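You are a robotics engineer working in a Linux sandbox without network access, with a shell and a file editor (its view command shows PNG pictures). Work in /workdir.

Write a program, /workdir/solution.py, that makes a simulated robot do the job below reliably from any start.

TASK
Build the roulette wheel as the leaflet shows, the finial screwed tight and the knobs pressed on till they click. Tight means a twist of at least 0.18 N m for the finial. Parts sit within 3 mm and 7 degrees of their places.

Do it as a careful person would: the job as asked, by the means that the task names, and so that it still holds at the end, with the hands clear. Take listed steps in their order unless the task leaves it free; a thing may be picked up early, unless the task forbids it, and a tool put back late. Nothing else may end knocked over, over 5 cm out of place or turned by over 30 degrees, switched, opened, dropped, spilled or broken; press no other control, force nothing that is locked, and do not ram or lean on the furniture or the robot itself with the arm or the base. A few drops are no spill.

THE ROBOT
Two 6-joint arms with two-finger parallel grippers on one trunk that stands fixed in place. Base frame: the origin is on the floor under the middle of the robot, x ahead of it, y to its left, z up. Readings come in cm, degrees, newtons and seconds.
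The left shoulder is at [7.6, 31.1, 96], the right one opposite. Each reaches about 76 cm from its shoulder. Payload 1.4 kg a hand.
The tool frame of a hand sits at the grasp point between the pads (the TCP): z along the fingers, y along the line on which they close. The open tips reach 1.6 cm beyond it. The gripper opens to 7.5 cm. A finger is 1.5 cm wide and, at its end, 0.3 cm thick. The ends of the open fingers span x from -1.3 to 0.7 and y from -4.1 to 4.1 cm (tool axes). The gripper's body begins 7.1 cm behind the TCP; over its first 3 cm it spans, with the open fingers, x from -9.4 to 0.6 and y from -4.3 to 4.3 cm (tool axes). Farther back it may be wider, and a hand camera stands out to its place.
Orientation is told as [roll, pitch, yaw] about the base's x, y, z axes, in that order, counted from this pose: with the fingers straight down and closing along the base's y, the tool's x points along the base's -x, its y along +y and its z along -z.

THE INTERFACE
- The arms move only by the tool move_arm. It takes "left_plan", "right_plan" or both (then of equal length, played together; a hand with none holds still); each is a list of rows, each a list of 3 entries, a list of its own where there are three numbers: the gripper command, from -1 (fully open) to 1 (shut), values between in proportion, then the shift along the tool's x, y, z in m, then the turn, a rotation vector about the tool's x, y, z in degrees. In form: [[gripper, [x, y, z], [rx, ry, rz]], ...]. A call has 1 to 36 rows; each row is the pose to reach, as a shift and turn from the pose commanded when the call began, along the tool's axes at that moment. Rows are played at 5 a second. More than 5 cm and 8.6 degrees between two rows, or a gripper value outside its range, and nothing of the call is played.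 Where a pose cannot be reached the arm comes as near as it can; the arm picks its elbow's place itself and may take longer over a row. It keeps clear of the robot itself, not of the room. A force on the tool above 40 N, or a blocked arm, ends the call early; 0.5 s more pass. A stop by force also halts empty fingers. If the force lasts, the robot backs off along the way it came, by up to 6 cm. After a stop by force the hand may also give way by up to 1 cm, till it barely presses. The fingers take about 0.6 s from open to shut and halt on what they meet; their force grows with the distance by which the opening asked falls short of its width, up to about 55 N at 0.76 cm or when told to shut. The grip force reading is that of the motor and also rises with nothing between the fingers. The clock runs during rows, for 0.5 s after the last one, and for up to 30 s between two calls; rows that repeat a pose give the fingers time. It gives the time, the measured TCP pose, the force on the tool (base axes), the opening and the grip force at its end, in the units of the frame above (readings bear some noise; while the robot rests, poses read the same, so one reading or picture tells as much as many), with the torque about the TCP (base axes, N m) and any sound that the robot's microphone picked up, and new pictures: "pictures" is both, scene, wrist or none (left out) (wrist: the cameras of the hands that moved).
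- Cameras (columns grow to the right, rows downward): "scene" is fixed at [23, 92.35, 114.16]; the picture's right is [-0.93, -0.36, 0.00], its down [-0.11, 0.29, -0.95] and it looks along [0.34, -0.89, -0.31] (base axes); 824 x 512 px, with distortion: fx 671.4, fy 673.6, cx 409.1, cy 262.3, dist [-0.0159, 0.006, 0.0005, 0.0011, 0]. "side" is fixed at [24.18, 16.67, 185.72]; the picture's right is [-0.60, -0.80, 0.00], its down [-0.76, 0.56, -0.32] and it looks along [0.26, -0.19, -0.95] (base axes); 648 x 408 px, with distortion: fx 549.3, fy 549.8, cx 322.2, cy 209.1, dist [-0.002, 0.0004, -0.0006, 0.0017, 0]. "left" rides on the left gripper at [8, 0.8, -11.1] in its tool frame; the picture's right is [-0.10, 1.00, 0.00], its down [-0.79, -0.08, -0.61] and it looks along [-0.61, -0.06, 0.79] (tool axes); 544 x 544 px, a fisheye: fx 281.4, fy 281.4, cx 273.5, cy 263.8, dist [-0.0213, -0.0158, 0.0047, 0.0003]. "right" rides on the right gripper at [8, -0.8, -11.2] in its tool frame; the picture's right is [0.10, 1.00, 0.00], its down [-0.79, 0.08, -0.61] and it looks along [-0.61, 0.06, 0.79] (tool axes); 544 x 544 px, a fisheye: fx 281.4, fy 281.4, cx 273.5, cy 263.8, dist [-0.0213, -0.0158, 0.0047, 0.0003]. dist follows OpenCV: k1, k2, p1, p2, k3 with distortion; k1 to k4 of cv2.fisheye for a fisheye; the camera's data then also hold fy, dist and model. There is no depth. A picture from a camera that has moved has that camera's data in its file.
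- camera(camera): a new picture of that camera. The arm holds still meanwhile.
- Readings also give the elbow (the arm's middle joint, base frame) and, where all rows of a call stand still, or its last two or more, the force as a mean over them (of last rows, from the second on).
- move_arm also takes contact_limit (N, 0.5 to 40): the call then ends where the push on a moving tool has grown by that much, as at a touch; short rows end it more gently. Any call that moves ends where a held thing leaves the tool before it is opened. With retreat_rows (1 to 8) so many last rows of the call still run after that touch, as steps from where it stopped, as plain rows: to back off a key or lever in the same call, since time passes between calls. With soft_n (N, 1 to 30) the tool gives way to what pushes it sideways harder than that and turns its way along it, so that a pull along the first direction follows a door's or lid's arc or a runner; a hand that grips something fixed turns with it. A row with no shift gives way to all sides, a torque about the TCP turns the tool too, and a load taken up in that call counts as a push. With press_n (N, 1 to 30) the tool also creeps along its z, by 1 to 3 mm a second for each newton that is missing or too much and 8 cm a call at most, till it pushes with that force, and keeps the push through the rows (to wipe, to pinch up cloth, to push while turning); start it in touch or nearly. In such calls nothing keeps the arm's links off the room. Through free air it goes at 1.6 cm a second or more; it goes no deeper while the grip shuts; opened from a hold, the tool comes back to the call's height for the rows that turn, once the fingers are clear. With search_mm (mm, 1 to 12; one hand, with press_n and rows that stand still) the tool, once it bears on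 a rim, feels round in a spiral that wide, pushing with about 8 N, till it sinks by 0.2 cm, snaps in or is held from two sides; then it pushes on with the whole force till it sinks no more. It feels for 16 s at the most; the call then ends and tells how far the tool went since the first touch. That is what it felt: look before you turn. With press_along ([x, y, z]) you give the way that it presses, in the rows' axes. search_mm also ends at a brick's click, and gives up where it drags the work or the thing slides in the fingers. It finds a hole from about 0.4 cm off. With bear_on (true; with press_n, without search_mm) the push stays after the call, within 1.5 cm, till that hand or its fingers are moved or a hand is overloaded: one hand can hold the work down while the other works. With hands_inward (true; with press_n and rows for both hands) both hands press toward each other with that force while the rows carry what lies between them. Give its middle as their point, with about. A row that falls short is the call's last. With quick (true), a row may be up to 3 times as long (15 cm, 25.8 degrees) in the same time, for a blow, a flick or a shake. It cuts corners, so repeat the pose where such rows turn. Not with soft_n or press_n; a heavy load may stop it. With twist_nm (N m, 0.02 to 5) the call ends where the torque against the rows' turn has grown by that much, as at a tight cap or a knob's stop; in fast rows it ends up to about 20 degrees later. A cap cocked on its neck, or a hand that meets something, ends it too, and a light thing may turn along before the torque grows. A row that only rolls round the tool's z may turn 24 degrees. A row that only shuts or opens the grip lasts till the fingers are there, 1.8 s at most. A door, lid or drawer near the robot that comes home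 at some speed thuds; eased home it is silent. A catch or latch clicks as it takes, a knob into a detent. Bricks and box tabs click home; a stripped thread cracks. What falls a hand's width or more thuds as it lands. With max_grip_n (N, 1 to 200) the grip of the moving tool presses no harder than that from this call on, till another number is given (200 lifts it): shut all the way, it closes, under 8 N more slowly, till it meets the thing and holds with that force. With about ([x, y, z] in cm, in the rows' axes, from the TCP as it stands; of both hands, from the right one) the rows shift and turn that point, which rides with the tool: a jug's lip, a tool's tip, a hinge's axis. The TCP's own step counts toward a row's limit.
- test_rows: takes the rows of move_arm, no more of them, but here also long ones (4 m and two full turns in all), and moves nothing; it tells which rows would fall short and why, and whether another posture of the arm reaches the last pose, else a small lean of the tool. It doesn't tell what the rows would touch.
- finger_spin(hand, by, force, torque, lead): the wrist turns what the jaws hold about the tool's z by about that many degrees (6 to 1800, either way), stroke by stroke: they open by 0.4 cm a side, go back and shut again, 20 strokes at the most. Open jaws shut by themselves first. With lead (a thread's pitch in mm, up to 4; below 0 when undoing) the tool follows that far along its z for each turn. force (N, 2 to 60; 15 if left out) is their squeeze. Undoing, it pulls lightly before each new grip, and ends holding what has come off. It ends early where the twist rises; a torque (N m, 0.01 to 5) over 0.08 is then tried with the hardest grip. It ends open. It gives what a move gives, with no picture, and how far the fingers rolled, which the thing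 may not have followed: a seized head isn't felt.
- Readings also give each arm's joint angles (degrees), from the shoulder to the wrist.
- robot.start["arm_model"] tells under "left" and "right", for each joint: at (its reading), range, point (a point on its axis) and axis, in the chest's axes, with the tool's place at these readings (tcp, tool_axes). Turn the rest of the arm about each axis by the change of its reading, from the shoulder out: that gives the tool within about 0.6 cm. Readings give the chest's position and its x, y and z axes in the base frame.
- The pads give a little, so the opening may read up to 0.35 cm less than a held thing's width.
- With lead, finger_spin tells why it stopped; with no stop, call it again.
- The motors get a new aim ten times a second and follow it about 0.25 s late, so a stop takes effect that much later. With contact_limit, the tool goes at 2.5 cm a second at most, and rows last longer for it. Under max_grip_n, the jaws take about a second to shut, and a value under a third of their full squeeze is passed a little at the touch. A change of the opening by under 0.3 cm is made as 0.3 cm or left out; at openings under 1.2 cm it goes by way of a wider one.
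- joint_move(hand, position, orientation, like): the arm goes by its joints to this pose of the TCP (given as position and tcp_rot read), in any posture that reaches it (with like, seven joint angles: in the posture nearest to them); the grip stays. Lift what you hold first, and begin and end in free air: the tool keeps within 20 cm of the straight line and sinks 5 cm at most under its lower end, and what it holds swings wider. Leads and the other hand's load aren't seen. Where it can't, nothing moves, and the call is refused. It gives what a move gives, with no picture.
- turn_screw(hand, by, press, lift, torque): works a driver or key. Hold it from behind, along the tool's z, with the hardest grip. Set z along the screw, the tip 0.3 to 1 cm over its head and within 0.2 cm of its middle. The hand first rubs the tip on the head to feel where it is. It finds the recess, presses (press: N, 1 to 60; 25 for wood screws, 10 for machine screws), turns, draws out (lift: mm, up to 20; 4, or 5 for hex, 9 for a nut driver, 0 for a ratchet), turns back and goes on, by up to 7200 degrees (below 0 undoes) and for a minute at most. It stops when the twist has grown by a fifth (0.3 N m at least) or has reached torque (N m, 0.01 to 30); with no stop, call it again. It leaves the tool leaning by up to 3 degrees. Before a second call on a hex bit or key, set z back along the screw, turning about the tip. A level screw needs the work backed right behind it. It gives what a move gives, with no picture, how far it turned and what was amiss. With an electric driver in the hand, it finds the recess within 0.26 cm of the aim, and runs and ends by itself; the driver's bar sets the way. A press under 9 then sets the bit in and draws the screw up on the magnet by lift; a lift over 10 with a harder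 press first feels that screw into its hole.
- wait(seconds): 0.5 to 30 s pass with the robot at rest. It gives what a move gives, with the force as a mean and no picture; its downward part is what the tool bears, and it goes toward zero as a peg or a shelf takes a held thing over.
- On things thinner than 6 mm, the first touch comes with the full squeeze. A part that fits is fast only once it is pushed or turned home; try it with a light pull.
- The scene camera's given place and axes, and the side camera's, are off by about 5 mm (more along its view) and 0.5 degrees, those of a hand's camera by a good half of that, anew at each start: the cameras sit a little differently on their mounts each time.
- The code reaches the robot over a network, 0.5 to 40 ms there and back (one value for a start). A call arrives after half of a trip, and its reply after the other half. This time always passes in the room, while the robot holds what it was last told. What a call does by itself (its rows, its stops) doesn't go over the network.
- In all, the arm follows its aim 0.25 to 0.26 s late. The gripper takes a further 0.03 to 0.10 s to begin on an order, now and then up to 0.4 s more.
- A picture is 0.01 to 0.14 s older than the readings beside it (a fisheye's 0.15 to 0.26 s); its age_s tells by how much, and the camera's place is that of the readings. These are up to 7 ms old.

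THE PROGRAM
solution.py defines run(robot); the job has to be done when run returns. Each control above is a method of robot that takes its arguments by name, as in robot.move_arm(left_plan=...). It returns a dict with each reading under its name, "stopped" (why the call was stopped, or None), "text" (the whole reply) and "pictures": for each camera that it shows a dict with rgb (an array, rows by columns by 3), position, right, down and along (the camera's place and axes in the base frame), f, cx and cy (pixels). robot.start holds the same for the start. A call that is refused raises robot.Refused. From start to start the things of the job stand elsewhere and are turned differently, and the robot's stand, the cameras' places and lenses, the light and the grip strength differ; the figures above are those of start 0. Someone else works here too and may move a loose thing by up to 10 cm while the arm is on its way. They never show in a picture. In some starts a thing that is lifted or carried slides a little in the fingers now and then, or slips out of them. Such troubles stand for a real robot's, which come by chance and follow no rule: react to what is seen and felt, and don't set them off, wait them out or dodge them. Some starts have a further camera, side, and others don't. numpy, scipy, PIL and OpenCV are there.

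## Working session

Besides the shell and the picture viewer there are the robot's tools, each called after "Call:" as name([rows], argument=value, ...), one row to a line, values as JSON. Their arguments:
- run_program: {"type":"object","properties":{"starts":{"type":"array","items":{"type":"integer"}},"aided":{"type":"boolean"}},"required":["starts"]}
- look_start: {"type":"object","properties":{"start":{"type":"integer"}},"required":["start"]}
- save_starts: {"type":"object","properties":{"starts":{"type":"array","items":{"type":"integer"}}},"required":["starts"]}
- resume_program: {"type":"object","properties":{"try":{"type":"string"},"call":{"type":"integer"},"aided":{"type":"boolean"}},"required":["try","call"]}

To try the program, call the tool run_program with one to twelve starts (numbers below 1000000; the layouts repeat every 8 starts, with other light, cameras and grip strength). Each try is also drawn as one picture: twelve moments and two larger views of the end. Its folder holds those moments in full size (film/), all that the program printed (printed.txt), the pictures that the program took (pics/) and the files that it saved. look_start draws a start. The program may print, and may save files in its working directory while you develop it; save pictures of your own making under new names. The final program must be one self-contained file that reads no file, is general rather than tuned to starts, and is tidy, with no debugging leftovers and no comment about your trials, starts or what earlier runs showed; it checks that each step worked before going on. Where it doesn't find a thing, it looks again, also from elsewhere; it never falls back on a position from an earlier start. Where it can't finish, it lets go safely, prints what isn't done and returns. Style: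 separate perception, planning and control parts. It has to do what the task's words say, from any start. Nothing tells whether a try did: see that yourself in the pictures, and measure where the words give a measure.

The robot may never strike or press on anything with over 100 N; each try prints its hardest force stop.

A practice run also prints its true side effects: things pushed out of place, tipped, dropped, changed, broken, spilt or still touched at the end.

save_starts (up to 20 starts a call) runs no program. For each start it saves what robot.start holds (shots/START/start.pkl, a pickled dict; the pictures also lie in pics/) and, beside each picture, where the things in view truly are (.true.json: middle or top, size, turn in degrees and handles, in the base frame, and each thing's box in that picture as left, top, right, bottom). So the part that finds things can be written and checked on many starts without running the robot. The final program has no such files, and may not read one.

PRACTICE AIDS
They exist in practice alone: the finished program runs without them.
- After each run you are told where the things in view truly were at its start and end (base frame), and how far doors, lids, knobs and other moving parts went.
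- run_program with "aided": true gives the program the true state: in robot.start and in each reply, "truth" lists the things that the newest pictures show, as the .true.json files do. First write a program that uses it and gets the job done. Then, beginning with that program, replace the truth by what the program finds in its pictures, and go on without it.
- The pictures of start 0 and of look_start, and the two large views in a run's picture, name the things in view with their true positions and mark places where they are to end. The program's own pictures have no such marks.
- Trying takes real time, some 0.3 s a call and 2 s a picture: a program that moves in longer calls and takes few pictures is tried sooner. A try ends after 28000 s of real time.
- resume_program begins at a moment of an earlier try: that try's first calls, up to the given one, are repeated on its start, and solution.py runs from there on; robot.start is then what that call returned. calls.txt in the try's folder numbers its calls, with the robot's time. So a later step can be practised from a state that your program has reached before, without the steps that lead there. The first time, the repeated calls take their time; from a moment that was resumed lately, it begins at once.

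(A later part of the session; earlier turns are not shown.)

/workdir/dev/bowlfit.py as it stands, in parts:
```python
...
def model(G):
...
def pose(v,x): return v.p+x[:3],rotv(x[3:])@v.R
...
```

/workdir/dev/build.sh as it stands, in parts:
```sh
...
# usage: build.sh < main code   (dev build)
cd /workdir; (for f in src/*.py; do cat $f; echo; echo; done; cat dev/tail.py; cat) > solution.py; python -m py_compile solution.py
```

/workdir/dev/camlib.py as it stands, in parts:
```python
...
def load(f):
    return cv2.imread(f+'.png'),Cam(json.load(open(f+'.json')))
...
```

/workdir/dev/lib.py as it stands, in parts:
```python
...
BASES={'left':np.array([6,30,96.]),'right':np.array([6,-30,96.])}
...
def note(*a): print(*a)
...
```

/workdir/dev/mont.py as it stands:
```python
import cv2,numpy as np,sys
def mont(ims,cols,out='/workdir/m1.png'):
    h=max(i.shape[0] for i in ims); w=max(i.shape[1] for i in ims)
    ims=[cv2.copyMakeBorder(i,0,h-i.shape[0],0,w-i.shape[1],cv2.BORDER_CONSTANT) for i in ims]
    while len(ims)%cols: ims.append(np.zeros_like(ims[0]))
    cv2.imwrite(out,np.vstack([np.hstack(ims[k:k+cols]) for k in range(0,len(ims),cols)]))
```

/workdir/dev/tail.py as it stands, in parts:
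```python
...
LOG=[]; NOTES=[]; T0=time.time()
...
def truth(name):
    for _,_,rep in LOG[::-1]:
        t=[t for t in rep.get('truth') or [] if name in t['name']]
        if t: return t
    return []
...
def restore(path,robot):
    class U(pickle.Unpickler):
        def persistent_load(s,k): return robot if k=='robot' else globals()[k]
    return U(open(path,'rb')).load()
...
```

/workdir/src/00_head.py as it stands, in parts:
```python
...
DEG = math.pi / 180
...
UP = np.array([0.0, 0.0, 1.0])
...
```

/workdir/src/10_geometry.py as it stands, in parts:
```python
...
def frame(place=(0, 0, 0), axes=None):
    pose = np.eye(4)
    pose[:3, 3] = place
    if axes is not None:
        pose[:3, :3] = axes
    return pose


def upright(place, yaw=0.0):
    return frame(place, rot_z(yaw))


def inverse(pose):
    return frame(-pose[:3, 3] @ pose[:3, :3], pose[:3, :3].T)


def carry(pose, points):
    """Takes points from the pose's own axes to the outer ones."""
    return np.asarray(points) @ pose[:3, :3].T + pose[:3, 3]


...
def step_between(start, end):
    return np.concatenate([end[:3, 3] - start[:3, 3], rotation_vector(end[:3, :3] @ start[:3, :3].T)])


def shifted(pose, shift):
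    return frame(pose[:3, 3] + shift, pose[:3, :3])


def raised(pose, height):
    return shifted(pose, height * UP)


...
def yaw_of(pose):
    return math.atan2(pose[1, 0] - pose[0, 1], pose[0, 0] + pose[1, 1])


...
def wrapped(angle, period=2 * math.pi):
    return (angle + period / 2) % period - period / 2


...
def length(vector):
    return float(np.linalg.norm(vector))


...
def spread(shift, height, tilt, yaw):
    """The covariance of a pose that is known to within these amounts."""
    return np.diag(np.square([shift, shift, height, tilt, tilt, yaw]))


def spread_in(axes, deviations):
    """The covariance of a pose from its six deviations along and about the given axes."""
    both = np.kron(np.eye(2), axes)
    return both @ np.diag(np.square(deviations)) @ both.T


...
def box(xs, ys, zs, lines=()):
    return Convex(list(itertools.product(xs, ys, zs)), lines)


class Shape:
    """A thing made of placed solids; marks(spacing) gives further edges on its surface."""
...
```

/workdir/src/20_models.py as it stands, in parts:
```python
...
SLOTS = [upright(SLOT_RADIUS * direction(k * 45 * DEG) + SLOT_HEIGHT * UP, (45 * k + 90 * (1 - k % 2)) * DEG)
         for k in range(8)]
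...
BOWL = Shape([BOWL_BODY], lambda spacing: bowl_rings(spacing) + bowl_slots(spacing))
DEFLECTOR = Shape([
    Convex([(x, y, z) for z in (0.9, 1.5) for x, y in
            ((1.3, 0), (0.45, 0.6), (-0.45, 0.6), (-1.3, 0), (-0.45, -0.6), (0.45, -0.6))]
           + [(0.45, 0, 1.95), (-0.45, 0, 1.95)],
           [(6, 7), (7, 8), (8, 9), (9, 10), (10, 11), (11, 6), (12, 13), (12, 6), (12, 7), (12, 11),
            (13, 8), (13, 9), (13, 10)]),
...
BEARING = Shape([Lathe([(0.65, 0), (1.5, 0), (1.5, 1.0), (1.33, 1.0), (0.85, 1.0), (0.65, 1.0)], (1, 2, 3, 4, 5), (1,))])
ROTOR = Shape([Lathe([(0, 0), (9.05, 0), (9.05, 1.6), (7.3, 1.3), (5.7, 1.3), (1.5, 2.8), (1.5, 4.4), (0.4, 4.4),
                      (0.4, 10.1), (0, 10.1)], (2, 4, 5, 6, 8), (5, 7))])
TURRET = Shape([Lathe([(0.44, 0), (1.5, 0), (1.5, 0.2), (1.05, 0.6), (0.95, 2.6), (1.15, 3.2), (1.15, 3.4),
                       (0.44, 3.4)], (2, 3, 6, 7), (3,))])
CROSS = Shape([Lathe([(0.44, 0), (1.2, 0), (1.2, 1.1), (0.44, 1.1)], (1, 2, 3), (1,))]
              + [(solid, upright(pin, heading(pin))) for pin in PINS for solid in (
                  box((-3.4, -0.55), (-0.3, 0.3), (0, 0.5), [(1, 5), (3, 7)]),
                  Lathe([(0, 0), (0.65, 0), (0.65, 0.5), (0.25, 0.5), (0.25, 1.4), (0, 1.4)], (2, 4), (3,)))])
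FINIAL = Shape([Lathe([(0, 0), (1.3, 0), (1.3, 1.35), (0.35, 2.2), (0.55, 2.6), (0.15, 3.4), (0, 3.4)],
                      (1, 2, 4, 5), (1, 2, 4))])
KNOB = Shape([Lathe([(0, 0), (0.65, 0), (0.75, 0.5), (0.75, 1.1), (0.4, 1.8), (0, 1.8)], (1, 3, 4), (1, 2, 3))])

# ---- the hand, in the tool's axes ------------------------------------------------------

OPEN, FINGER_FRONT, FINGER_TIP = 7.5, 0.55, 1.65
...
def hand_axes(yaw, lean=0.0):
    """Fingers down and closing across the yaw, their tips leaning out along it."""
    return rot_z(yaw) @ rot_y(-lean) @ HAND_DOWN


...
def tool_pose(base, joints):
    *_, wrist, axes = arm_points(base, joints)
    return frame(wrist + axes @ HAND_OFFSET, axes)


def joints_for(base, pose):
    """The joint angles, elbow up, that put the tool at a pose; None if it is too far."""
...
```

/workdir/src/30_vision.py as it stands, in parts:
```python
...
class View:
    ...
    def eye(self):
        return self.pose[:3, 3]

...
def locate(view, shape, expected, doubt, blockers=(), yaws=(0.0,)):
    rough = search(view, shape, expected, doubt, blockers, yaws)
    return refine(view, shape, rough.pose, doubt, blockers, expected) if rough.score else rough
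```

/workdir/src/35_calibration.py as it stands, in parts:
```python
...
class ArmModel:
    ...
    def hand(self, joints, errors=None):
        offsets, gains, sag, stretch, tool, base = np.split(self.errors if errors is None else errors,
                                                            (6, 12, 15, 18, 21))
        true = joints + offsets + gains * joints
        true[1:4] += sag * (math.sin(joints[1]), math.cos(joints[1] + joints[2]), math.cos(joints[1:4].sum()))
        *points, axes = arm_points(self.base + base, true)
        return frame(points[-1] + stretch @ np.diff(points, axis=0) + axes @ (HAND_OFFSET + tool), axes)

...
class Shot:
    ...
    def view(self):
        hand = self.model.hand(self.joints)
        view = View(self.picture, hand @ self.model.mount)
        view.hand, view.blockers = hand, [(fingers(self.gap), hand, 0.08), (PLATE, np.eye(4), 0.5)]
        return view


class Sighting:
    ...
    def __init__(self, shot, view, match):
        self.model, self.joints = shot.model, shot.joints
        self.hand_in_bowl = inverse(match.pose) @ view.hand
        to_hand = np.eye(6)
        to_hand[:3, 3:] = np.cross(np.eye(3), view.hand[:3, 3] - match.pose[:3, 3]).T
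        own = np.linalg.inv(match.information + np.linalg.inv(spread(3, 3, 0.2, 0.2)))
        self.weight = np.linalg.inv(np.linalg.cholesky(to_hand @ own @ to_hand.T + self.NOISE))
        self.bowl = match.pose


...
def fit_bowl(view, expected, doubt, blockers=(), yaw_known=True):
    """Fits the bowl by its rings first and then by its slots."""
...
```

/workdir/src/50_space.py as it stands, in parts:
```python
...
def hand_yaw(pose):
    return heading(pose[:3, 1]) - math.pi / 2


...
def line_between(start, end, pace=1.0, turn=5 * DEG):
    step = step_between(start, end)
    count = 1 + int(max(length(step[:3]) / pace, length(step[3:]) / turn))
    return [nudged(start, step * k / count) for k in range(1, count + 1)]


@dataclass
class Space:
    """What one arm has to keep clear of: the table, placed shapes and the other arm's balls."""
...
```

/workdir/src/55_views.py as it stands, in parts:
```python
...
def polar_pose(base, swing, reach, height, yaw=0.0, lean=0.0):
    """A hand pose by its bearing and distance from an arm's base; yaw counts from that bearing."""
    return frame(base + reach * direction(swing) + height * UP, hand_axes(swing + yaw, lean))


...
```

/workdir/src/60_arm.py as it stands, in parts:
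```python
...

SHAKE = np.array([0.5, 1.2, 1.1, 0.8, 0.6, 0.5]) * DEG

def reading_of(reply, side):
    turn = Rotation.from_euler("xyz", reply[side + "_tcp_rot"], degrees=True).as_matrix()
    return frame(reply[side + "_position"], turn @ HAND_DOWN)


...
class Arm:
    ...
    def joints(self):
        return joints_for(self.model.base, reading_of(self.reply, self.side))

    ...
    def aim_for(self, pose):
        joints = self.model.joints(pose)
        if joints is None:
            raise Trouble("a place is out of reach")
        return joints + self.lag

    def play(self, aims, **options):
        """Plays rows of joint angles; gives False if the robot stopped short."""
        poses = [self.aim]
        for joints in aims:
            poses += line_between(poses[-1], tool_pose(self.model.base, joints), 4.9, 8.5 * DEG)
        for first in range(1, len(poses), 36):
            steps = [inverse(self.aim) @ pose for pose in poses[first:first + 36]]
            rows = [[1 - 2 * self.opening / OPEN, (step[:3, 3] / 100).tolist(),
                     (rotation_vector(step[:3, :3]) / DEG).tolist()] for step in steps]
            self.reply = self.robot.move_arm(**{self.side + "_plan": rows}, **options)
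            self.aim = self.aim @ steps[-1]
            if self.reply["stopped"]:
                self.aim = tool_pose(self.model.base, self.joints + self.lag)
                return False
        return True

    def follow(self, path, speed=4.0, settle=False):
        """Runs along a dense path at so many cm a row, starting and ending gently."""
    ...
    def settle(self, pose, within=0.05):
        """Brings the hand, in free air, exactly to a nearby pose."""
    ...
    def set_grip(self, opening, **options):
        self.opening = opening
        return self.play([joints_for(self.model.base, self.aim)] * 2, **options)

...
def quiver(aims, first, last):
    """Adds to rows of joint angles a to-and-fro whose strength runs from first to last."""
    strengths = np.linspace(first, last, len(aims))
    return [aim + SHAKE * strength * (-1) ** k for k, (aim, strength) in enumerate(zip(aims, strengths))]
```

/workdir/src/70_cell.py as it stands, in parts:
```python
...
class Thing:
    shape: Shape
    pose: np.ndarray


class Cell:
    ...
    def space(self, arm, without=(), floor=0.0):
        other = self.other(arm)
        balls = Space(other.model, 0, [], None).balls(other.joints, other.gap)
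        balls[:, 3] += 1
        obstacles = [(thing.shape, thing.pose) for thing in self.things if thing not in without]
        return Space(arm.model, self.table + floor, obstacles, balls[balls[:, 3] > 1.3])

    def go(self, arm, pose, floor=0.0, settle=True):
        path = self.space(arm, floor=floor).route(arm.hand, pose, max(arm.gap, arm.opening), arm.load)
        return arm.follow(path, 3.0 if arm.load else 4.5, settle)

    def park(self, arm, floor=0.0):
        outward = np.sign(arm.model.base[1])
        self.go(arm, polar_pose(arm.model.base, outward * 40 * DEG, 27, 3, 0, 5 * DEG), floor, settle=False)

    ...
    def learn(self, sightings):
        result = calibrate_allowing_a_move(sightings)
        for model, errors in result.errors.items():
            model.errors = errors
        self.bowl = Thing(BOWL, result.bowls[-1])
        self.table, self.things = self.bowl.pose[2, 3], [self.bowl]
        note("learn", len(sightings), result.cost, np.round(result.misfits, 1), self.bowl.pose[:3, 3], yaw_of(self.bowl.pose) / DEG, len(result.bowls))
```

```bash
cd /workdir/src; python - <<'E'
s=open('35_calibration.py').read()
s=s.replace("np.linalg.inv(match.information + np.linalg.inv(spread(3, 3, 0.2, 0.2)))","np.linalg.inv(match.information / 5 + np.linalg.inv(spread(3, 3, 0.2, 0.2)))")
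open('35_calibration.py','w').write(s)
s=open('20_models.py').read()
s=s.replace('''# ---- the hand, in''','''TRAY_HOLES = [upright((x, y, 1.0)) for x in (-6.9, -2.3, 2.3, 6.9) for y in (-2.5, 2.5)]
TRAY = Shape([box((-9.5, 9.5), (-4.5, 4.5), (0, 1.9), [(1, 3), (3, 7), (7, 5), (5, 1)])])


@dataclass(eq=False)
class Kind:
    """A kind of part: it is gripped across width, the finger tips at tip_height over its origin.

    grip_turns are the hand's possible yaws relative to the part; a round part has none.
    """
    name: str
    shape: Shape
    width: float = 0.0
    tip_height: float = 0.0
    grip_turns: tuple = ()

    @property
    def opening(self):
        return self.width + 1.4


A_DEFLECTOR = Kind("deflector", DEFLECTOR, 1.2, 1.02, (0, 180 * DEG))
A_BEARING = Kind("bearing", BEARING, 3.0, 0.2)
A_ROTOR = Kind("rotor", ROTOR, 0.8, 6.3)
A_TURRET = Kind("turret", TURRET, 2.3, 1.2)
A_CROSS = Kind("cross", CROSS, 2.4, 0.25, tuple(k * DEG for k in (45, 135, 225, 315)))
A_FINIAL = Kind("finial", FINIAL, 2.6, 0.3)
A_KNOB = Kind("knob", KNOB, 1.5, 0.3)
A_BOWL, A_TRAY = Kind("bowl", BOWL), Kind("tray", TRAY)

# ---- the hand, in''')
open('20_models.py','w').write(s)
s=open('70_cell.py').read()
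s=s.replace("    shape: Shape\n    pose: np.ndarray\n","    kind: Kind\n    pose: np.ndarray\n").replace("thing.shape","thing.kind.shape").replace("Thing(BOWL,","Thing(A_BOWL,")
open('70_cell.py','w').write(s)
E
cat > 52_grasps.py <<'E'
# ---- how to hold a part ----------------------------------------------------------------

def grasp_pose(kind, place, yaw, lean):
    """The hand round a part that stands upright at a place."""
    along = 0.3 * np.clip(lean / (30 * DEG), -1, 1)
    axes = hand_axes(yaw, lean)
    height = kind.tip_height + (FINGER_FRONT - abs(along)) * abs(math.sin(lean))
    return frame(place[:3, 3] + height * UP - axes @ (along, 0, FINGER_TIP), axes)
E
cd ../dev; cat > exp.py <<'E'
# experiment helpers
KINDS={'bearing':A_BEARING,'rotor':A_ROTOR,'turret':A_TURRET,'cross':A_CROSS,'deflector':A_DEFLECTOR,'finial':A_FINIAL,'knob':A_KNOB}
def tpose(t): return upright([*t['centre'][:2],t['foot_top_z'][0]],t['yaw']*DEG)
def seed(c,run):
    st,log=pickle.load(open(f'../{run}/log.pkl','rb')); T=st['truth']; b=tpose([t for t in T if 'bowl' in t['name']][0])
    b=upright(b[:3,3],yaw_of(c.bowl.pose)+wrapped(yaw_of(b)-yaw_of(c.bowl.pose),90*DEG)); c.fix=c.bowl.pose@inverse(b)
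    for t in T:
        for k,K in KINDS.items():
            if k in t['name'].split()[-1]: c.things.append(Thing(K,c.fix@tpose(t)))
    d=[t.pose for t in c.things if t.kind is A_DEFLECTOR]; m=np.mean([p[:3,3] for p in d],0); m[2]=c.table
    c.things.append(Thing(A_TRAY,upright(m,yaw_of(d[0]))))
def of(c,K): return [t for t in c.things if t.kind is K]
SHOTS=[]
def shoot(arm,tag):
    s=arm.shoot(); SHOTS.append((tag,arm.side,s.picture,s.joints,s.gap,LOG[-1][2].get('truth'))); pickle.dump(SHOTS,open('shots.pkl','wb')); return s.view()
def tr(c,name,near):
    L=truth(name)
    if not L: return None
    t=min(L,key=lambda t:length(carry(c.fix,t['centre'])-near)); return t['centre'],t['yaw'],t['tilt'],t['foot_top_z']
def xpick(c,arm,t,yaw,lean):
    K=t.kind; arm.opening=K.opening; top=K.shape.corners[:,2].max()-K.tip_height
    for h,d in((min(top,2)+3,.5),(min(top,2)+.5,.2)):
        g=raised(grasp_pose(K,t.pose,yaw,lean),h)
        if d>.3: c.go(arm,g)
        else: arm.settle(g)
        v=shoot(arm,'pre'+K.name); m=locate(v,K.shape,t.pose,spread(d,.12,.4*DEG,3*DEG)); note('see',K.name,m.score,m.share,step_between(t.pose,m.pose)*[1,1,1,57,57,57])
        if K.grip_turns: yaw+=wrapped(yaw_of(m.pose)-yaw_of(t.pose))
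        t.pose=upright(m.pose[:3,3],yaw_of(m.pose))
    arm.settle(grasp_pose(K,t.pose,yaw,lean)); shoot(arm,'at'+K.name); arm.set_grip(0); held=inverse(arm.hand)@t.pose
    note('closed',arm.gap,arm.reply[arm.side+'_grasp_force'],arm.force)
    held=xheld(arm,K,held,'closed'); c.things.remove(t)
    arm.follow(line_between(arm.hand,raised(arm.hand,3)),1.5,True); held=xheld(arm,K,held,'lifted'); arm.load=(K.shape,held); note('force',arm.force,tr(c,K.name,arm.hand[:3,3]))
    return held
def xheld(arm,K,held,tag,v=None):
    v=v or shoot(arm,tag+K.name); e=v.hand@held; m=locate(v,K.shape,e,spread_in(v.hand[:3,:3],[.1,.1,.1,1*DEG,2*DEG,1*DEG])); new=inverse(v.hand)@m.pose
    note('held',tag,m.score,m.share,new[:3,3],step_between(held,new)*[1,1,1,57,57,57]); return new
def xbowl(c,v,bl=()):
    m=fit_bowl(v,c.bowl.pose,spread(.3,.2,.4*DEG,1*DEG),bl); note('bowl',m.score,m.share,step_between(c.bowl.pose,m.pose)*[1,1,1,57,57,57]); return m.pose
def descend(arm,pose,depth,n=10,s=(.8,.5)):
    arm.play(quiver([arm.aim_for(raised(pose,-depth*k/n)) for k in range(1,n+1)],*s)+quiver([arm.aim_for(raised(pose,-depth))]*5,s[1],0))
    return arm.hand[:3,3]-pose[:3,3]
E
cat exp.py - <<'E' | ./build.sh
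def main(robot):
    c=restore('../012_start18/ck_survey.pkl',robot); seed(c,'012_start18'); arm=c.arms[1]
    t=of(c,A_DEFLECTOR)[4]; held=xpick(c,arm,t,yaw_of(t.pose)+math.pi*(abs(yaw_of(t.pose)+.7)>1.6),5*DEG)
    seat=raised(SLOTS[7],0); 
    for flip in(0,math.pi):
        S=seat@upright((0,0,0),flip); H=c.bowl.pose@S@inverse(held)
        if abs(hand_yaw(H))<1.6: break
    c.go(arm,raised(H,1.5))
    for k,off in enumerate([(0,0),(0,.1),(0,-.1),(.1,0),(-.1,0),(0,.2),(0,-.2),(.2,0),(-.2,0),(0,0)]):
        v=shoot(arm,'hover'); held=xheld(arm,A_DEFLECTOR,held,'hover',v); B=xbowl(c,v,[(DEFLECTOR,v.hand@held,.05)])
        H=raised(B@S@frame((*off,0))@inverse(held),.3); arm.settle(H); 
        d=descend(arm,H,1.4); shoot(arm,'in'); note('OFF',off,d,arm.force,arm.gap,arm.reply['text'][-0:][:0],tr(c,'deflector',H[:3,3]))
        if k==0: note(arm.reply['text'])
        if k<9: arm.settle(raised(H,.5))
    d=descend(arm,H,2.5); note('push',d,arm.force,tr(c,'deflector',H[:3,3]),arm.reply['text'][:300])
    arm.settle(raised(H,-1.1)); arm.set_grip(2.6); shoot(arm,'released'); arm.settle(raised(H,2)); shoot(arm,'after'); note(tr(c,'deflector',H[:3,3]))
E
```

```text
(no output)
```

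Call:
resume_program(try="012_start18", call=48, aided=true)

```text
start 18: the program ran to its end; ended at 127 s after 0 calls; force stops 0; side effects: none; picture: runs/013_start18/film.png
truly, at the start (base frame, cm): roulette bowl middle [34.1, -30.6, 76.8], turned -91.0 degrees; ball bearing middle [17.6, -7.4, 74.5], turned -86.0 degrees; roulette rotor middle [42.3, -59.8, 79.0], turned -89.0 degrees; turret middle [28.1, -7.8, 75.7], turned -94.0 degrees; handle cross middle [43.6, -6.9, 74.7], turned -18.0 degrees; ball deflector middle [22.8, -51.2, 76.0], turned -100.0 degrees; ball deflector middle [22.0, -55.7, 76.0], turned -100.0 degrees; ball deflector middle [21.2, -60.3, 76.0], turned -100.0 degrees; ball deflector middle [20.4, -64.8, 76.0], turned -100.0 degrees; ball deflector middle [27.7, -52.1, 76.0], turned -100.0 degrees; ball deflector middle [26.9, -56.6, 76.0], turned -100.0 degrees; ball deflector middle [26.1, -61.1, 76.0], turned -100.0 degrees; ball deflector middle [25.3, -65.7, 76.0], turned -100.0 degrees; finial middle [18.2, 0.9, 75.7], turned -86.0 degrees; handle knob middle [26.8, -12.2, 74.9], turned -75.0 degrees; handle knob middle [40.9, 8.2, 74.9], turned -94.0 degrees
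truly, at the end (base frame, cm): roulette bowl middle [34.1, -30.6, 76.8], turned -91.0 degrees; ball bearing middle [17.6, -7.4, 74.5], turned -86.0 degrees; roulette rotor middle [42.3, -59.8, 79.0], turned -89.0 degrees; turret middle [28.1, -7.8, 75.7], turned -94.0 degrees; handle cross middle [43.6, -6.9, 74.7], turned -18.0 degrees; ball deflector middle [22.8, -51.2, 76.0], turned -100.0 degrees; ball deflector middle [22.0, -55.7, 76.0], turned -100.0 degrees; ball deflector middle [21.2, -60.3, 76.0], turned -100.0 degrees; ball deflector middle [20.4, -64.8, 76.0], turned -100.0 degrees; ball deflector middle [27.7, -52.1, 76.0], turned -100.0 degrees; ball deflector middle [26.9, -56.6, 76.0], turned -100.0 degrees; ball deflector middle [26.1, -61.1, 76.0], turned -100.0 degrees; ball deflector middle [25.3, -65.7, 76.0], turned -100.0 degrees; finial middle [18.2, 0.9, 75.7], turned -86.0 degrees; handle knob middle [26.8, -12.2, 74.9], turned -75.0 degrees; handle knob middle [40.9, 8.2, 74.9], turned -94.0 degrees
Traceback (most recent call last):
  File "solution.py", line 1239, in run
    try: main(r)
         ~~~~^^^
  File "solution.py", line 1284, in main
    c=restore('../012_start18/ck_survey.pkl',robot); seed(c,'012_start18'); arm=c.arms[1]
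                                                     ~~~~^^^^^^^^^^^^^^^^^
  File "solution.py", line 1251, in seed
    d=[t.pose for t in c.things if t.kind is A_DEFLECTOR]; m=np.mean([p[:3,3] for p in d],0); m[2]=c.table
                                   ^^^^^^
AttributeError: 'Thing' object has no attribute 'kind'
```

```bash
cd /workdir; cat runs/013*/notes.txt | cut -c1-260
```

```text
[0 37s] Traceback (most recent call last):
  File "solution.py", line 1239, in run
    try: main(r)
         ~~~~^^^
  File "solution.py", line 1284, in main
    c=restore('../012_start18/ck_survey.pkl',robot); seed(c,'012_start18'); arm=c.arms[1]
                                                     ~~~~^^^^^^^^^^^^^^^^^
  File "solution.py", line 1251, in seed
    d=[t.pose for t in c.things if t.kind is A_DEFLECTOR]; m=np.mean([p[:3,3] for p in d],0); m[2]=c.table
                                   ^^^^^^
AttributeError: 'Thing' object has no attribute 'kind'
```

```bash
cd /workdir; sed -i 's/^def seed(c,run):$/def seed(c,run):\n    c.bowl.kind=A_BOWL/' dev/exp.py solution.py
```

```text
(no output)
```

Call:
resume_program(try="012_start18", call=48, aided=true)

```text
start 18: the program ran to its end; ended at 188 s after 29 calls; force stops 0; side effects: rw deflector4 is still touched; picture: runs/014_start18/film.png
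truly, at the start (base frame, cm): roulette bowl middle [34.1, -30.6, 76.8], turned -91.0 degrees; ball bearing middle [17.6, -7.4, 74.5], turned -86.0 degrees; roulette rotor middle [42.3, -59.8, 79.0], turned -89.0 degrees; turret middle [28.1, -7.8, 75.7], turned -94.0 degrees; handle cross middle [43.6, -6.9, 74.7], turned -18.0 degrees; ball deflector middle [22.8, -51.2, 76.0], turned -100.0 degrees; ball deflector middle [22.0, -55.7, 76.0], turned -100.0 degrees; ball deflector middle [21.2, -60.3, 76.0], turned -100.0 degrees; ball deflector middle [20.4, -64.8, 76.0], turned -100.0 degrees; ball deflector middle [27.7, -52.1, 76.0], turned -100.0 degrees; ball deflector middle [26.9, -56.6, 76.0], turned -100.0 degrees; ball deflector middle [26.1, -61.1, 76.0], turned -100.0 degrees; ball deflector middle [25.3, -65.7, 76.0], turned -100.0 degrees; finial middle [18.2, 0.9, 75.7], turned -86.0 degrees; handle knob middle [26.8, -12.2, 74.9], turned -75.0 degrees; handle knob middle [40.9, 8.2, 74.9], turned -94.0 degrees
truly, at the end (base frame, cm): roulette bowl middle [34.1, -30.6, 76.8], turned -91.0 degrees; ball bearing middle [17.6, -7.4, 74.5], turned -86.0 degrees; roulette rotor middle [42.3, -59.8, 79.0], turned -89.0 degrees; turret middle [28.1, -7.8, 75.7], turned -94.0 degrees; handle cross middle [43.6, -6.9, 74.7], turned -18.0 degrees; ball deflector middle [22.7, -51.2, 76.0], turned -100.0 degrees; ball deflector middle [21.9, -55.7, 76.0], turned -100.0 degrees; ball deflector middle [21.2, -60.3, 76.0], turned -100.0 degrees; ball deflector middle [20.4, -64.8, 76.0], turned -100.0 degrees; ball deflector middle [41.9, -38.6, 78.1], turned -46.0 degrees; ball deflector middle [26.9, -56.6, 76.0], turned -100.0 degrees; ball deflector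 middle [26.1, -61.1, 76.0], turned -100.0 degrees; ball deflector middle [25.3, -65.6, 76.0], turned -100.0 degrees; finial middle [18.2, 0.9, 75.7], turned -86.0 degrees; handle knob middle [26.8, -12.2, 74.9], turned -75.0 degrees; handle knob middle [40.9, 8.2, 74.9], turned -94.0 degrees
ile "solution.py", line 1086, in play
    self.reply = self.robot.move_arm(**{self.side + "_plan": rows}, **options)
                 ~~~~~~~~~~~~~~~~~~~^^^^^^^^^^^^^^^^^^^^^^^^^^^^^^^^^^^^^^^^^^
  File "solution.py", line 1213, in call
    rep=f(**kw); LOG.append((name,kw,{k:v for k,v in rep.items() if k not in('scene','side','left','right')}))
           ~~~~~~~~~~~~^^
Refused: row 5 steps farther than a row can; nothing moved
```

```bash
cd /workdir; cat runs/014*/notes.txt | cut -c1-260
```

```text
[2 4s] see deflector 0.81 1.00 [-0.06 -0.32  0.12 -0.08  0.06 -0.05]
[4 6s] see deflector 0.81 1.00 [ 0.01  0.04  0.18 -0.16  0.13  0.42]
[9 10s] closed 1.07 54.10 [ 0.57 -0.14 -0.09]
[10 11s] held closed 0.93 0.81 [ 0.14 -0.    2.65] [-0.03 -0.   -0.06  0.19 -1.91  0.04]
[12 14s] held lifted 0.88 0.81 [ 0.13 -0.01  2.63] [-0.01 -0.01 -0.02  0.27 -0.7   0.11]
[12 14s] force [ 3.6 -3.1 -1.5] ([27.8, -52.2, 79.0], -100.0, 0, [78.0, 80.0])
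[14 17s] held hover 0.91 0.81 [ 0.14 -0.02  2.64] [ 0.01 -0.    0.02 -0.21  0.13  0.49]
[14 17s] bowl 0.88 0.48 [ 0.06 -0.14  0.08 -0.19  0.35 -0.02]
[19 23s] OFF (0, 0) [ 0.12 -0.06 -1.06] [-1.6 -0.2  2. ] 1.07  ([41.9, -38.7, 78.1], -46.0, 1, [77.1, 79.1])
[19 23s] time: 166.6
left_position: [25.22, 47.0, 97.97]
left_tcp_rot: [-0.8, -0.6, 41.9]
left_force: [1.2, 0.6, -0.4]
left_ft_torque: [0.08, -0.01, 0.02]
left_finger_gap: 7.51
left_grasp_force: 0.0
left_joint angles: [-42.1, 5.6, 0.0, 98.6, 75.1, 89.1, -0.1]
left_elbow: [9.4, 33.1, 122.28]
right_position: [41.94, -38.61, 79.83]
right_tcp_rot: [1.1, -0.3, -43.8]
right_force: [-1.6, -0.2, 2.0]
right_ft_torque: [0.01, 0.02, -0.01]
right_finger_gap: 1.07
right_grasp_force: 54.0
right_joint angles: [-16.9, 39.1, 0.0, 94.7, 45.5, 89.1, 26.8]
right_elbow: [23.82, -35.41, 116.51]
right joints allow a turn about the tool's z of: [90.0, -150.0]
chest position: [0.01, 0.02, 96.0]
chest axes: [[1.0, 0.0, 0.0], [0.0, 1.0, 0.0], [0.0, 0.0, 1.0]]
[23 28s] held hover 0.92 0.81 [ 0.15 -0.01  2.65] [ 0.    0.01  0.   -0.1   0.23 -0.1 ]
[23 28s] bowl 0.88 0.45 [ 0.05 -0.17  0.07 -0.24  0.34 -0.03]
[28 34s] OFF (0, 0.1) [ 0.03 -0.11 -1.04] [-0.3  0.6 -0.2] 1.07  ([41.9, -38.6, 78.1], -46.0, 1, [77.1, 79.1])
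[28 34s] Traceback (most recent call last):
  File "solution.py", line 1239, in run
    try: main(r)
         ~~~~^^^
  File "solution.py", line 1297, in main
    if k<9: arm.settle(raised(H,.5))
            ~~~~~~~~~~^^^^^^^^^^^^^^
  File "solution.py", line 1111, in settle
    if not self.follow(line_between(self.hand, pose), 1.5, settle=True):
           ~~~~~~~~~~~^^^^^^^^^^^^^^^^^^^^^^^^^^^^^^^^^^^^^^^^^^^^^^^^^
  File "solution.py", line 1103, in follow
    done = self.play(aims + (quiver([aims[-1]] * 10, 1.0, 0.0) if settle else [aims[-1]]))
  File "solution.py", line 1086, in play
    self.reply = self.robot.move_arm(**{self.side + "_plan": rows}, **options)
                 ~~~~~~~~~~~~~~~~~~~^^^^^^^^^^^^^^^^^^^^^^^^^^^^^^^^^^^^^^^^^^
  File "solution.py", line 1213, in call
    rep=f(**kw); LOG.append((name,kw,{k:v for k,v in rep.items() if k not in('scene','side','left','right')}))
           ~~~~~~~~~~~~^^
Refused: row 5 steps farther than a row can; nothing moved
```

```bash
cd /workdir; python - <<'E'
s=open('dev/tail.py').read()
s=s.replace("            rep=f(**kw); LOG","            try: rep=f(**kw)\n            except s.Refused as e: note('REFUSED',e,[np.r_[np.array(r[1])*100,r[2]] for r in (kw.get('right_plan') or kw.get('left_plan') or [])[:7]]); raise\n            LOG")
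open('dev/tail.py','w').write(s)
s=open('src/60_arm.py').read()
s=s.replace("4.9, 8.5 * DEG","4.5, 8 * DEG").replace("[0.5, 1.2, 1.1, 0.8, 0.6, 0.5]","[0.5, 1.2, -1.1, 0.8, 0.6, 0.5]")
open('src/60_arm.py','w').write(s)
E
cd dev; cat exp.py - <<'E' | ./build.sh
def main(robot):
    c=restore('../012_start18/ck_survey.pkl',robot); seed(c,'012_start18'); arm=c.arms[1]
    rng=np.random.default_rng(0); S0=np.abs(SHAKE.copy())
    for P in (polar_pose(arm.model.base,0,28,-6,0,0),polar_pose(arm.model.base,.5,49,-4,0,.4)):
      c.go(arm,P)
      for sg,n in(((1,1,1,1,1,1),10),((1,1,-1,1,1,1),10),((1,1,-1,-1,1,1),10),((1,1,1,-1,1,1),10),((1,1,-1,1,1,1),6)):
        SHAKE[:]=S0*sg; E=[]
        for k in range(6):
            q=arm.model.joints(shifted(P,rng.normal(size=3)*.5)); arm.play([q]+quiver([q]*n,1,0)); E.append(arm.hand[:3,3]-arm.model.hand(q)[:3,3])
        note(sg,n,np.mean(E,0),np.std(E,0))
    SHAKE[:]=S0*(1,1,-1,1,1,1); c.park(arm)
    t=of(c,A_DEFLECTOR)[4]; held=xpick(c,arm,t,yaw_of(t.pose)+math.pi*(abs(yaw_of(t.pose)+.7)>1.6),5*DEG)
    seat=raised(SLOTS[7],0); 
    for flip in(0,math.pi):
        S=seat@upright((0,0,0),flip); H=c.bowl.pose@S@inverse(held)
        if abs(hand_yaw(H))<1.6: break
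    c.go(arm,raised(H,1.5))
    for k,off in enumerate([(0,.2),(0,-.2),(.2,0),(-.2,0),(0,.3),(0,-.3),(.3,0),(-.3,0),(0,0)]):
        v=shoot(arm,'hover'); held=xheld(arm,A_DEFLECTOR,held,'hover',v); B=xbowl(c,v,[(DEFLECTOR,v.hand@held,.05)])
        H=raised(B@S@frame((*off,0))@inverse(held),.3); arm.settle(H); 
        d=descend(arm,H,1.4); note('OFF',off,d,arm.force,arm.gap,tr(c,'deflector',H[:3,3]))
        if k<8: arm.settle(raised(H,.5))
    d=descend(arm,H,3); note('push',d,arm.force,tr(c,'deflector',H[:3,3]),arm.reply['text'][:60],arm.reply.keys())
    arm.settle(raised(H,-1.1)); arm.set_grip(2.6); shoot(arm,'released'); arm.settle(raised(H,2)); shoot(arm,'after'); note(tr(c,'deflector',H[:3,3]))
E
```

```text
(no output)
```

Call:
resume_program(try="012_start18", call=48, aided=true)

```text
start 18: the program ran to its end; ended at 184 s after 21 calls; force stops 0; side effects: none; picture: runs/015_start18/film.png
truly, at the start (base frame, cm): roulette bowl middle [34.1, -30.6, 76.8], turned -91.0 degrees; ball bearing middle [17.6, -7.4, 74.5], turned -86.0 degrees; roulette rotor middle [42.3, -59.8, 79.0], turned -89.0 degrees; turret middle [28.1, -7.8, 75.7], turned -94.0 degrees; handle cross middle [43.6, -6.9, 74.7], turned -18.0 degrees; ball deflector middle [22.8, -51.2, 76.0], turned -100.0 degrees; ball deflector middle [22.0, -55.7, 76.0], turned -100.0 degrees; ball deflector middle [21.2, -60.3, 76.0], turned -100.0 degrees; ball deflector middle [20.4, -64.8, 76.0], turned -100.0 degrees; ball deflector middle [27.7, -52.1, 76.0], turned -100.0 degrees; ball deflector middle [26.9, -56.6, 76.0], turned -100.0 degrees; ball deflector middle [26.1, -61.1, 76.0], turned -100.0 degrees; ball deflector middle [25.3, -65.7, 76.0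], turned -100.0 degrees; finial middle [18.2, 0.9, 75.7], turned -86.0 degrees; handle knob middle [26.8, -12.2, 74.9], turned -75.0 degrees; handle knob middle [40.9, 8.2, 74.9], turned -94.0 degrees
truly, at the end (base frame, cm): roulette bowl middle [34.1, -30.6, 76.8], turned -91.0 degrees; ball bearing middle [17.6, -7.4, 74.5], turned -86.0 degrees; roulette rotor middle [42.3, -59.8, 79.0], turned -89.0 degrees; turret middle [28.1, -7.8, 75.7], turned -94.0 degrees; handle cross middle [43.6, -6.9, 74.7], turned -18.0 degrees; ball deflector middle [22.8, -51.2, 76.0], turned -100.0 degrees; ball deflector middle [22.0, -55.7, 76.0], turned -100.0 degrees; ball deflector middle [21.2, -60.3, 76.0], turned -100.0 degrees; ball deflector middle [20.4, -64.8, 76.0], turned -100.0 degrees; ball deflector middle [27.7, -52.1, 76.0], turned -100.0 degrees; ball deflector middle [26.9, -56.6, 76.0], turned -100.0 degrees; ball deflector middle [26.1, -61.1, 76.0], turned -100.0 degrees; ball deflector middle [25.3, -65.7, 76.0], turned -100.0 degrees; finial middle [18.2, 0.9, 75.7], turned -86.0 degrees; handle knob middle [26.8, -12.2, 74.9], turned -75.0 degrees; handle knob middle [40.9, 8.2, 74.9], turned -94.0 degrees
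                                  ~~~~~~~~^^^^^^^^^^^^^^^^^^^^^^^
  File "solution.py", line 1086, in play
    self.reply = self.robot.move_arm(**{self.side + "_plan": rows}, **options)
                 ~~~~~~~~~~~~~~~~~~~^^^^^^^^^^^^^^^^^^^^^^^^^^^^^^^^^^^^^^^^^^
  File "solution.py", line 1213, in call
    try: rep=f(**kw)
             ~^^^^^^
           ~~~~~~~~~~~~^^
Refused: row 1 steps farther than a row can; nothing moved
```

```bash
cd /workdir; cat runs/015*/notes.txt | cut -c1-560 | grep -v "held hover"
```

```text
[7 6s] (1, 1, 1, 1, 1, 1) 10 [-0.14 -0.01 -0.05] [0.03 0.06 0.03]
[13 11s] (1, 1, -1, 1, 1, 1) 10 [-0.08 -0.01 -0.08] [0.05 0.03 0.03]
[19 15s] (1, 1, -1, -1, 1, 1) 10 [-0.06  0.04 -0.05] [0.07 0.04 0.02]
[20 16s] REFUSED row 1 steps farther than a row can; nothing moved [array([  -0.41,   -0.37,    0.22, -166.92,  -62.  ,  -25.13]), array([ -0.23,  -0.16,   0.65, -68.22, 162.04,   7.02]), array([  -0.39,   -0.36,    0.24,   67.36, -163.84,   -5.83]), array([  -0.55,   -0.56,   -0.16,   65.42, -157.52,   -6.12]), array([  -0.48,   -0.47,    0.02,   64.94, -164.48,   -7.19]), array([ -0.41,  -0.38,   0.2 , -72.54, 160.81,   4.9 ]), array([ -0.34,  -0.3 ,   0.38, -67.72, 156.06,   5.38])]
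[20 16s] Traceback (most recent call last):
  File "solution.py", line 1241, in run
    try: main(r)
         ~~~~^^^
  File "solution.py", line 1294, in main
    q=arm.model.joints(shifted(P,rng.normal(size=3)*.5)); arm.play([q]+quiver([q]*n,1,0)); E.append(arm.hand[:3,3]-arm.model.hand(q)[:3,3])
                                                          ~~~~~~~~^^^^^^^^^^^^^^^^^^^^^^^
  File "solution.py", line 1086, in play
    self.reply = self.robot.move_arm(**{self.side + "_plan": rows}, **options)
                 ~~~~~~~~~~~~~~~~~~~^^^^^^^^^^^^^^^^^^^^^^^^^^^^^^^^^^^^^^^^^^
  File "solution.py", line 1213, in call
    try: rep=f(**kw)
             ~^^^^^^
           ~~~~~~~~~~~~^^
Refused: row 1 steps farther than a row can; nothing moved
```

```bash
cd /workdir; python - <<'E'
s=open('src/60_arm.py').read()
s=s.replace('''            steps = [inverse(self.aim) @ pose for pose in poses[first:first + 36]]
''','''            batch = poses[first:first + 36]
            steps = [inverse(self.aim) @ pose for pose in batch]
''').replace("self.aim = self.aim @ steps[-1]","self.aim = batch[-1]").replace("4.5, 8 * DEG","4.9, 8.4 * DEG")
open('src/60_arm.py','w').write(s)
s=open('src/50_space.py').read()
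s=s.replace("for k in range(1, count + 1)]\n\n\n@dataclass\nclass Space","for k in range(1, count)] + [end]\n\n\n@dataclass\nclass Space")
open('src/50_space.py','w').write(s)
E
cd dev; cat exp.py - <<'E' | ./build.sh
def main(robot):
    c=restore('../012_start18/ck_survey.pkl',robot); seed(c,'012_start18'); arm=c.arms[1]
    for a in c.arms: a.aim=tool_pose(a.model.base,joints_for(a.model.base,a.aim))
    rng=np.random.default_rng(0); S0=np.abs(SHAKE.copy())
    for P in (polar_pose(arm.model.base,.5,49,-4,0,.4),):
      c.go(arm,P)
      for sg,n in(((1,1,1,1,1,1),10),((1,1,-1,1,1,1),10),((1,1,1,-1,1,1),10),((1,1,-1,1,1,1),6),((1,1.5,-1.5,1,1,1),10)):
        SHAKE[:]=S0*sg; E=[]
        for k in range(6):
            q=arm.model.joints(shifted(P,rng.normal(size=3)*.5)); arm.play([q]+quiver([q]*n,1,0)); E.append(arm.hand[:3,3]-arm.model.hand(q)[:3,3])
        note(sg,n,np.mean(E,0),np.std(E,0))
    SHAKE[:]=S0*(1,1,-1,1,1,1); c.park(arm)
    t=of(c,A_DEFLECTOR)[4]; held=xpick(c,arm,t,yaw_of(t.pose)+math.pi*(abs(yaw_of(t.pose)+.7)>1.6),5*DEG)
    seat=raised(SLOTS[7],0); 
    for flip in(0,math.pi):
        S=seat@upright((0,0,0),flip); H=c.bowl.pose@S@inverse(held)
        if abs(hand_yaw(H))<1.6: break
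    c.go(arm,raised(H,1.5))
    for k,off in enumerate([(0,.2),(0,-.2),(.2,0),(-.2,0),(0,.3),(0,-.3),(.3,0),(-.3,0),(0,0)]):
        v=shoot(arm,'hover'); held=xheld(arm,A_DEFLECTOR,held,'hover',v); B=xbowl(c,v,[(DEFLECTOR,v.hand@held,.05)])
        H=raised(B@S@frame((*off,0))@inverse(held),.3); arm.settle(H); 
        d=descend(arm,H,1.4); note('OFF',off,d,arm.force,arm.gap,tr(c,'deflector',H[:3,3]))
        if k<8: arm.settle(raised(H,.5))
    d=descend(arm,H,3); note('push',d,arm.force,tr(c,'deflector',H[:3,3]),arm.reply['text'][:60],arm.reply.keys())
    arm.settle(raised(H,-1.1)); arm.set_grip(2.6); shoot(arm,'released'); arm.settle(raised(H,2)); shoot(arm,'after'); note(tr(c,'deflector',H[:3,3]))
E
```

```text
(no output)
```

Call:
resume_program(try="012_start18", call=48, aided=true)

```text
start 18: the program ran to its end; ended at 430 s after 118 calls; force stops 0; side effects: none; picture: runs/016_start18/film.png
truly, at the start (base frame, cm): roulette bowl middle [34.1, -30.6, 76.8], turned -91.0 degrees; ball bearing middle [17.6, -7.4, 74.5], turned -86.0 degrees; roulette rotor middle [42.3, -59.8, 79.0], turned -89.0 degrees; turret middle [28.1, -7.8, 75.7], turned -94.0 degrees; handle cross middle [43.6, -6.9, 74.7], turned -18.0 degrees; ball deflector middle [22.8, -51.2, 76.0], turned -100.0 degrees; ball deflector middle [22.0, -55.7, 76.0], turned -100.0 degrees; ball deflector middle [21.2, -60.3, 76.0], turned -100.0 degrees; ball deflector middle [20.4, -64.8, 76.0], turned -100.0 degrees; ball deflector middle [27.7, -52.1, 76.0], turned -100.0 degrees; ball deflector middle [26.9, -56.6, 76.0], turned -100.0 degrees; ball deflector middle [26.1, -61.1, 76.0], turned -100.0 degrees; ball deflector middle [25.3, -65.7, 76.0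], turned -100.0 degrees; finial middle [18.2, 0.9, 75.7], turned -86.0 degrees; handle knob middle [26.8, -12.2, 74.9], turned -75.0 degrees; handle knob middle [40.9, 8.2, 74.9], turned -94.0 degrees
truly, at the end (base frame, cm): roulette bowl middle [34.1, -30.6, 76.8], turned -91.0 degrees; ball bearing middle [17.6, -7.4, 74.5], turned -86.0 degrees; roulette rotor middle [42.3, -59.8, 79.0], turned -89.0 degrees; turret middle [28.1, -7.8, 75.7], turned -94.0 degrees; handle cross middle [43.6, -6.9, 74.7], turned -18.0 degrees; ball deflector middle [22.8, -51.2, 76.0], turned -100.0 degrees; ball deflector middle [22.0, -55.7, 76.0], turned -100.0 degrees; ball deflector middle [21.2, -60.2, 76.0], turned -100.0 degrees; ball deflector middle [20.4, -64.8, 76.0], turned -100.0 degrees; ball deflector middle [41.9, -38.6, 78.0], turned -46.0 degrees; ball deflector middle [27.0, -56.6, 76.0], turned -100.0 degrees; ball deflector middle [26.2, -61.1, 76.0], turned -100.0 degrees; ball deflector middle [25.4, -65.6, 76.0], turned -100.0 degrees; finial middle [18.2, 0.9, 75.7], turned -86.0 degrees; handle knob middle [26.8, -12.2, 74.9], turned -75.0 degrees; handle knob middle [40.9, 8.2, 74.9], turned -94.0 degrees
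```

```bash
cd /workdir; cat runs/016*/notes.txt | cut -c1-560 | grep -v "held hover\|] bowl"
```

```text
[7 6s] (1, 1, 1, 1, 1, 1) 10 [-0.06 -0.06 -0.16] [0.06 0.06 0.06]
[13 10s] (1, 1, -1, 1, 1, 1) 10 [-0.08 -0.05 -0.08] [0.04 0.02 0.11]
[19 14s] (1, 1, 1, -1, 1, 1) 10 [-0.08 -0.06 -0.11] [0.03 0.04 0.12]
[25 18s] (1, 1, -1, 1, 1, 1) 6 [-0.08 -0.1  -0.1 ] [0.03 0.05 0.17]
[31 22s] (1, 1.5, -1.5, 1, 1, 1) 10 [-0.09 -0.06 -0.09] [0.03 0.04 0.05]
[34 25s] see deflector 0.84 1.00 [-0.06 -0.33  0.12 -0.08  0.09  0.36]
[38 29s] see deflector 0.84 1.00 [ 0.06  0.06  0.17 -0.19  0.13 -0.28]
[43 33s] closed 1.07 53.70 [-0.03 -0.32  0.92]
[44 34s] held closed 0.88 0.81 [ 0.26 -0.01  2.77] [ 0.02  0.16 -0.02  0.73 -1.98 -0.22]
[46 36s] held lifted 0.81 0.83 [ 0.25 -0.01  2.75] [-0.01 -0.   -0.02  0.19 -0.6  -0.15]
[46 36s] force [ 1.3 -1.   0.2] ([27.9, -52.1, 78.9], -100.0, 3, [77.9, 79.9])
[52 44s] OFF (0, 0.2) [ 0.21 -0.05 -0.33] [-0.4  0.7  4.8] 1.07 ([42.2, -38.5, 78.9], -46.0, 1, [77.9, 79.9])
[59 53s] OFF (0, -0.2) [ 0.21 -0.04 -0.91] [-2.2  0.8  1.5] 1.07 ([41.9, -38.7, 78.3], -46.0, 1, [77.3, 79.3])
[65 60s] OFF (0.2, 0) [ 0.25 -0.04 -0.33] [-1.5  0.   3.7] 1.07 ([42.2, -38.7, 78.9], -46.0, 1, [77.9, 79.9])
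[73 70s] OFF (-0.2, 0) [ 0.19 -0.14 -0.53] [-1.6  0.1  2.1] 1.07 ([41.9, -38.6, 78.7], -46.0, 0, [77.7, 79.7])
[80 78s] OFF (0, 0.3) [ 0.11 -0.04 -0.33] [ 2.2 -1.2  5.5] 1.07 ([42.1, -38.4, 78.9], -45.0, 1, [77.9, 79.9])
[86 84s] OFF (0, -0.3) [ 0.24 -0.   -0.5 ] [-3.3  0.3  2.3] 1.07 ([41.9, -38.7, 78.7], -46.0, 1, [77.7, 79.7])
[94 94s] OFF (0.3, 0) [ 0.32 -0.11 -0.34] [ 0.8 -0.2  3.6] 1.07 ([42.4, -38.8, 78.9], -46.0, 1, [77.9, 79.9])
[101 102s] OFF (-0.3, 0) [ 0.25 -0.15 -0.49] [-0.5 -0.5  1.6] 1.07 ([41.9, -38.6, 78.7], -45.0, 1, [77.7, 79.7])
[109 111s] OFF (0, 0) [ 0.08 -0.08 -1.18] [ 1.6 -0.1  0.3] 1.07 ([41.9, -38.6, 78.0], -46.0, 1, [77.0, 79.0])
[110 113s] push [ 0.08 -0.06 -1.27] [0.  0.4 8.5] ([41.9, -38.6, 78.0], -46.0, 1, [77.0, 79.0]) time: 413.8
left_position: [25.18, 46.96, 98.04]
left_tcp_ro dict_keys(['stopped', 'text', 'time', 'left_position', 'left_tcp_rot', 'left_force', 'left_ft_torque', 'left_finger_gap', 'left_grasp_force', 'left_joint angles', 'left_elbow', 'right_position', 'right_tcp_rot', 'right_force', 'right_ft_torque', 'right_finger_gap', 'right_grasp_force', 'right_joint angles', 'right_elbow', "right joints allow a turn about the tool's z of", 'chest position', 'chest axes', 'truth', 'pictures'])
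[118 120s] ([41.9, -38.6, 78.0], -46.0, 0, [77.0, 78.9])
```

```bash
cd /workdir/dev; cat > t4.py <<'E'
from lib import *
L=[e for e in pickle.load(open('../runs/010_start18/log.pkl','rb'))+pickle.load(open('../runs/009_start20/log.pkl','rb')) if e['kind']=='move' and e['side']=='right']
B=BASES['right']; X=[];Y=[]
for e in L:
    r=e['rep']; T=reading_of(r,'right'); q=joints_for(B,T); qc=joints_for(B,frame(e['p'],e['R']))
    J=np.array([step_between(T,tool_pose(B,q+1e-5*a))/1e-5 for a in np.eye(6)]); J[:,:3]/=100
    X.append(qc-q); Y.append(J@np.r_[r.get('right_mean force',r['right_force']),r['right_ft_torque']])
X=np.array(X);Y=np.array(Y)
for sl in(slice(0,49),slice(49,98),slice(98,None)):
  print([ (round(np.polyfit(X[sl,j],Y[sl,j],1)[0],1),round(np.corrcoef(X[sl,j],Y[sl,j])[0,1],2)) for j in range(6)])
E
python t4.py | sed 's/np.float64//g'
```

```text
[((-21.8), (-0.38)), ((-8.8), (-0.19)), ((-83.0), (-0.62)), ((27.0), (0.15)), ((-1.4), (-0.04)), ((-9.9), (-0.66))]
[((-37.2), (-0.41)), ((-2.2), (-0.05)), ((-82.5), (-0.58)), ((53.5), (0.33)), ((6.8), (0.18)), ((-9.6), (-0.69))]
[((-39.7), (-0.43)), ((-14.2), (-0.14)), ((5.0), (0.02)), ((-49.6), (-0.31)), ((-1.0), (-0.06)), ((-1.6), (-0.15))]
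```

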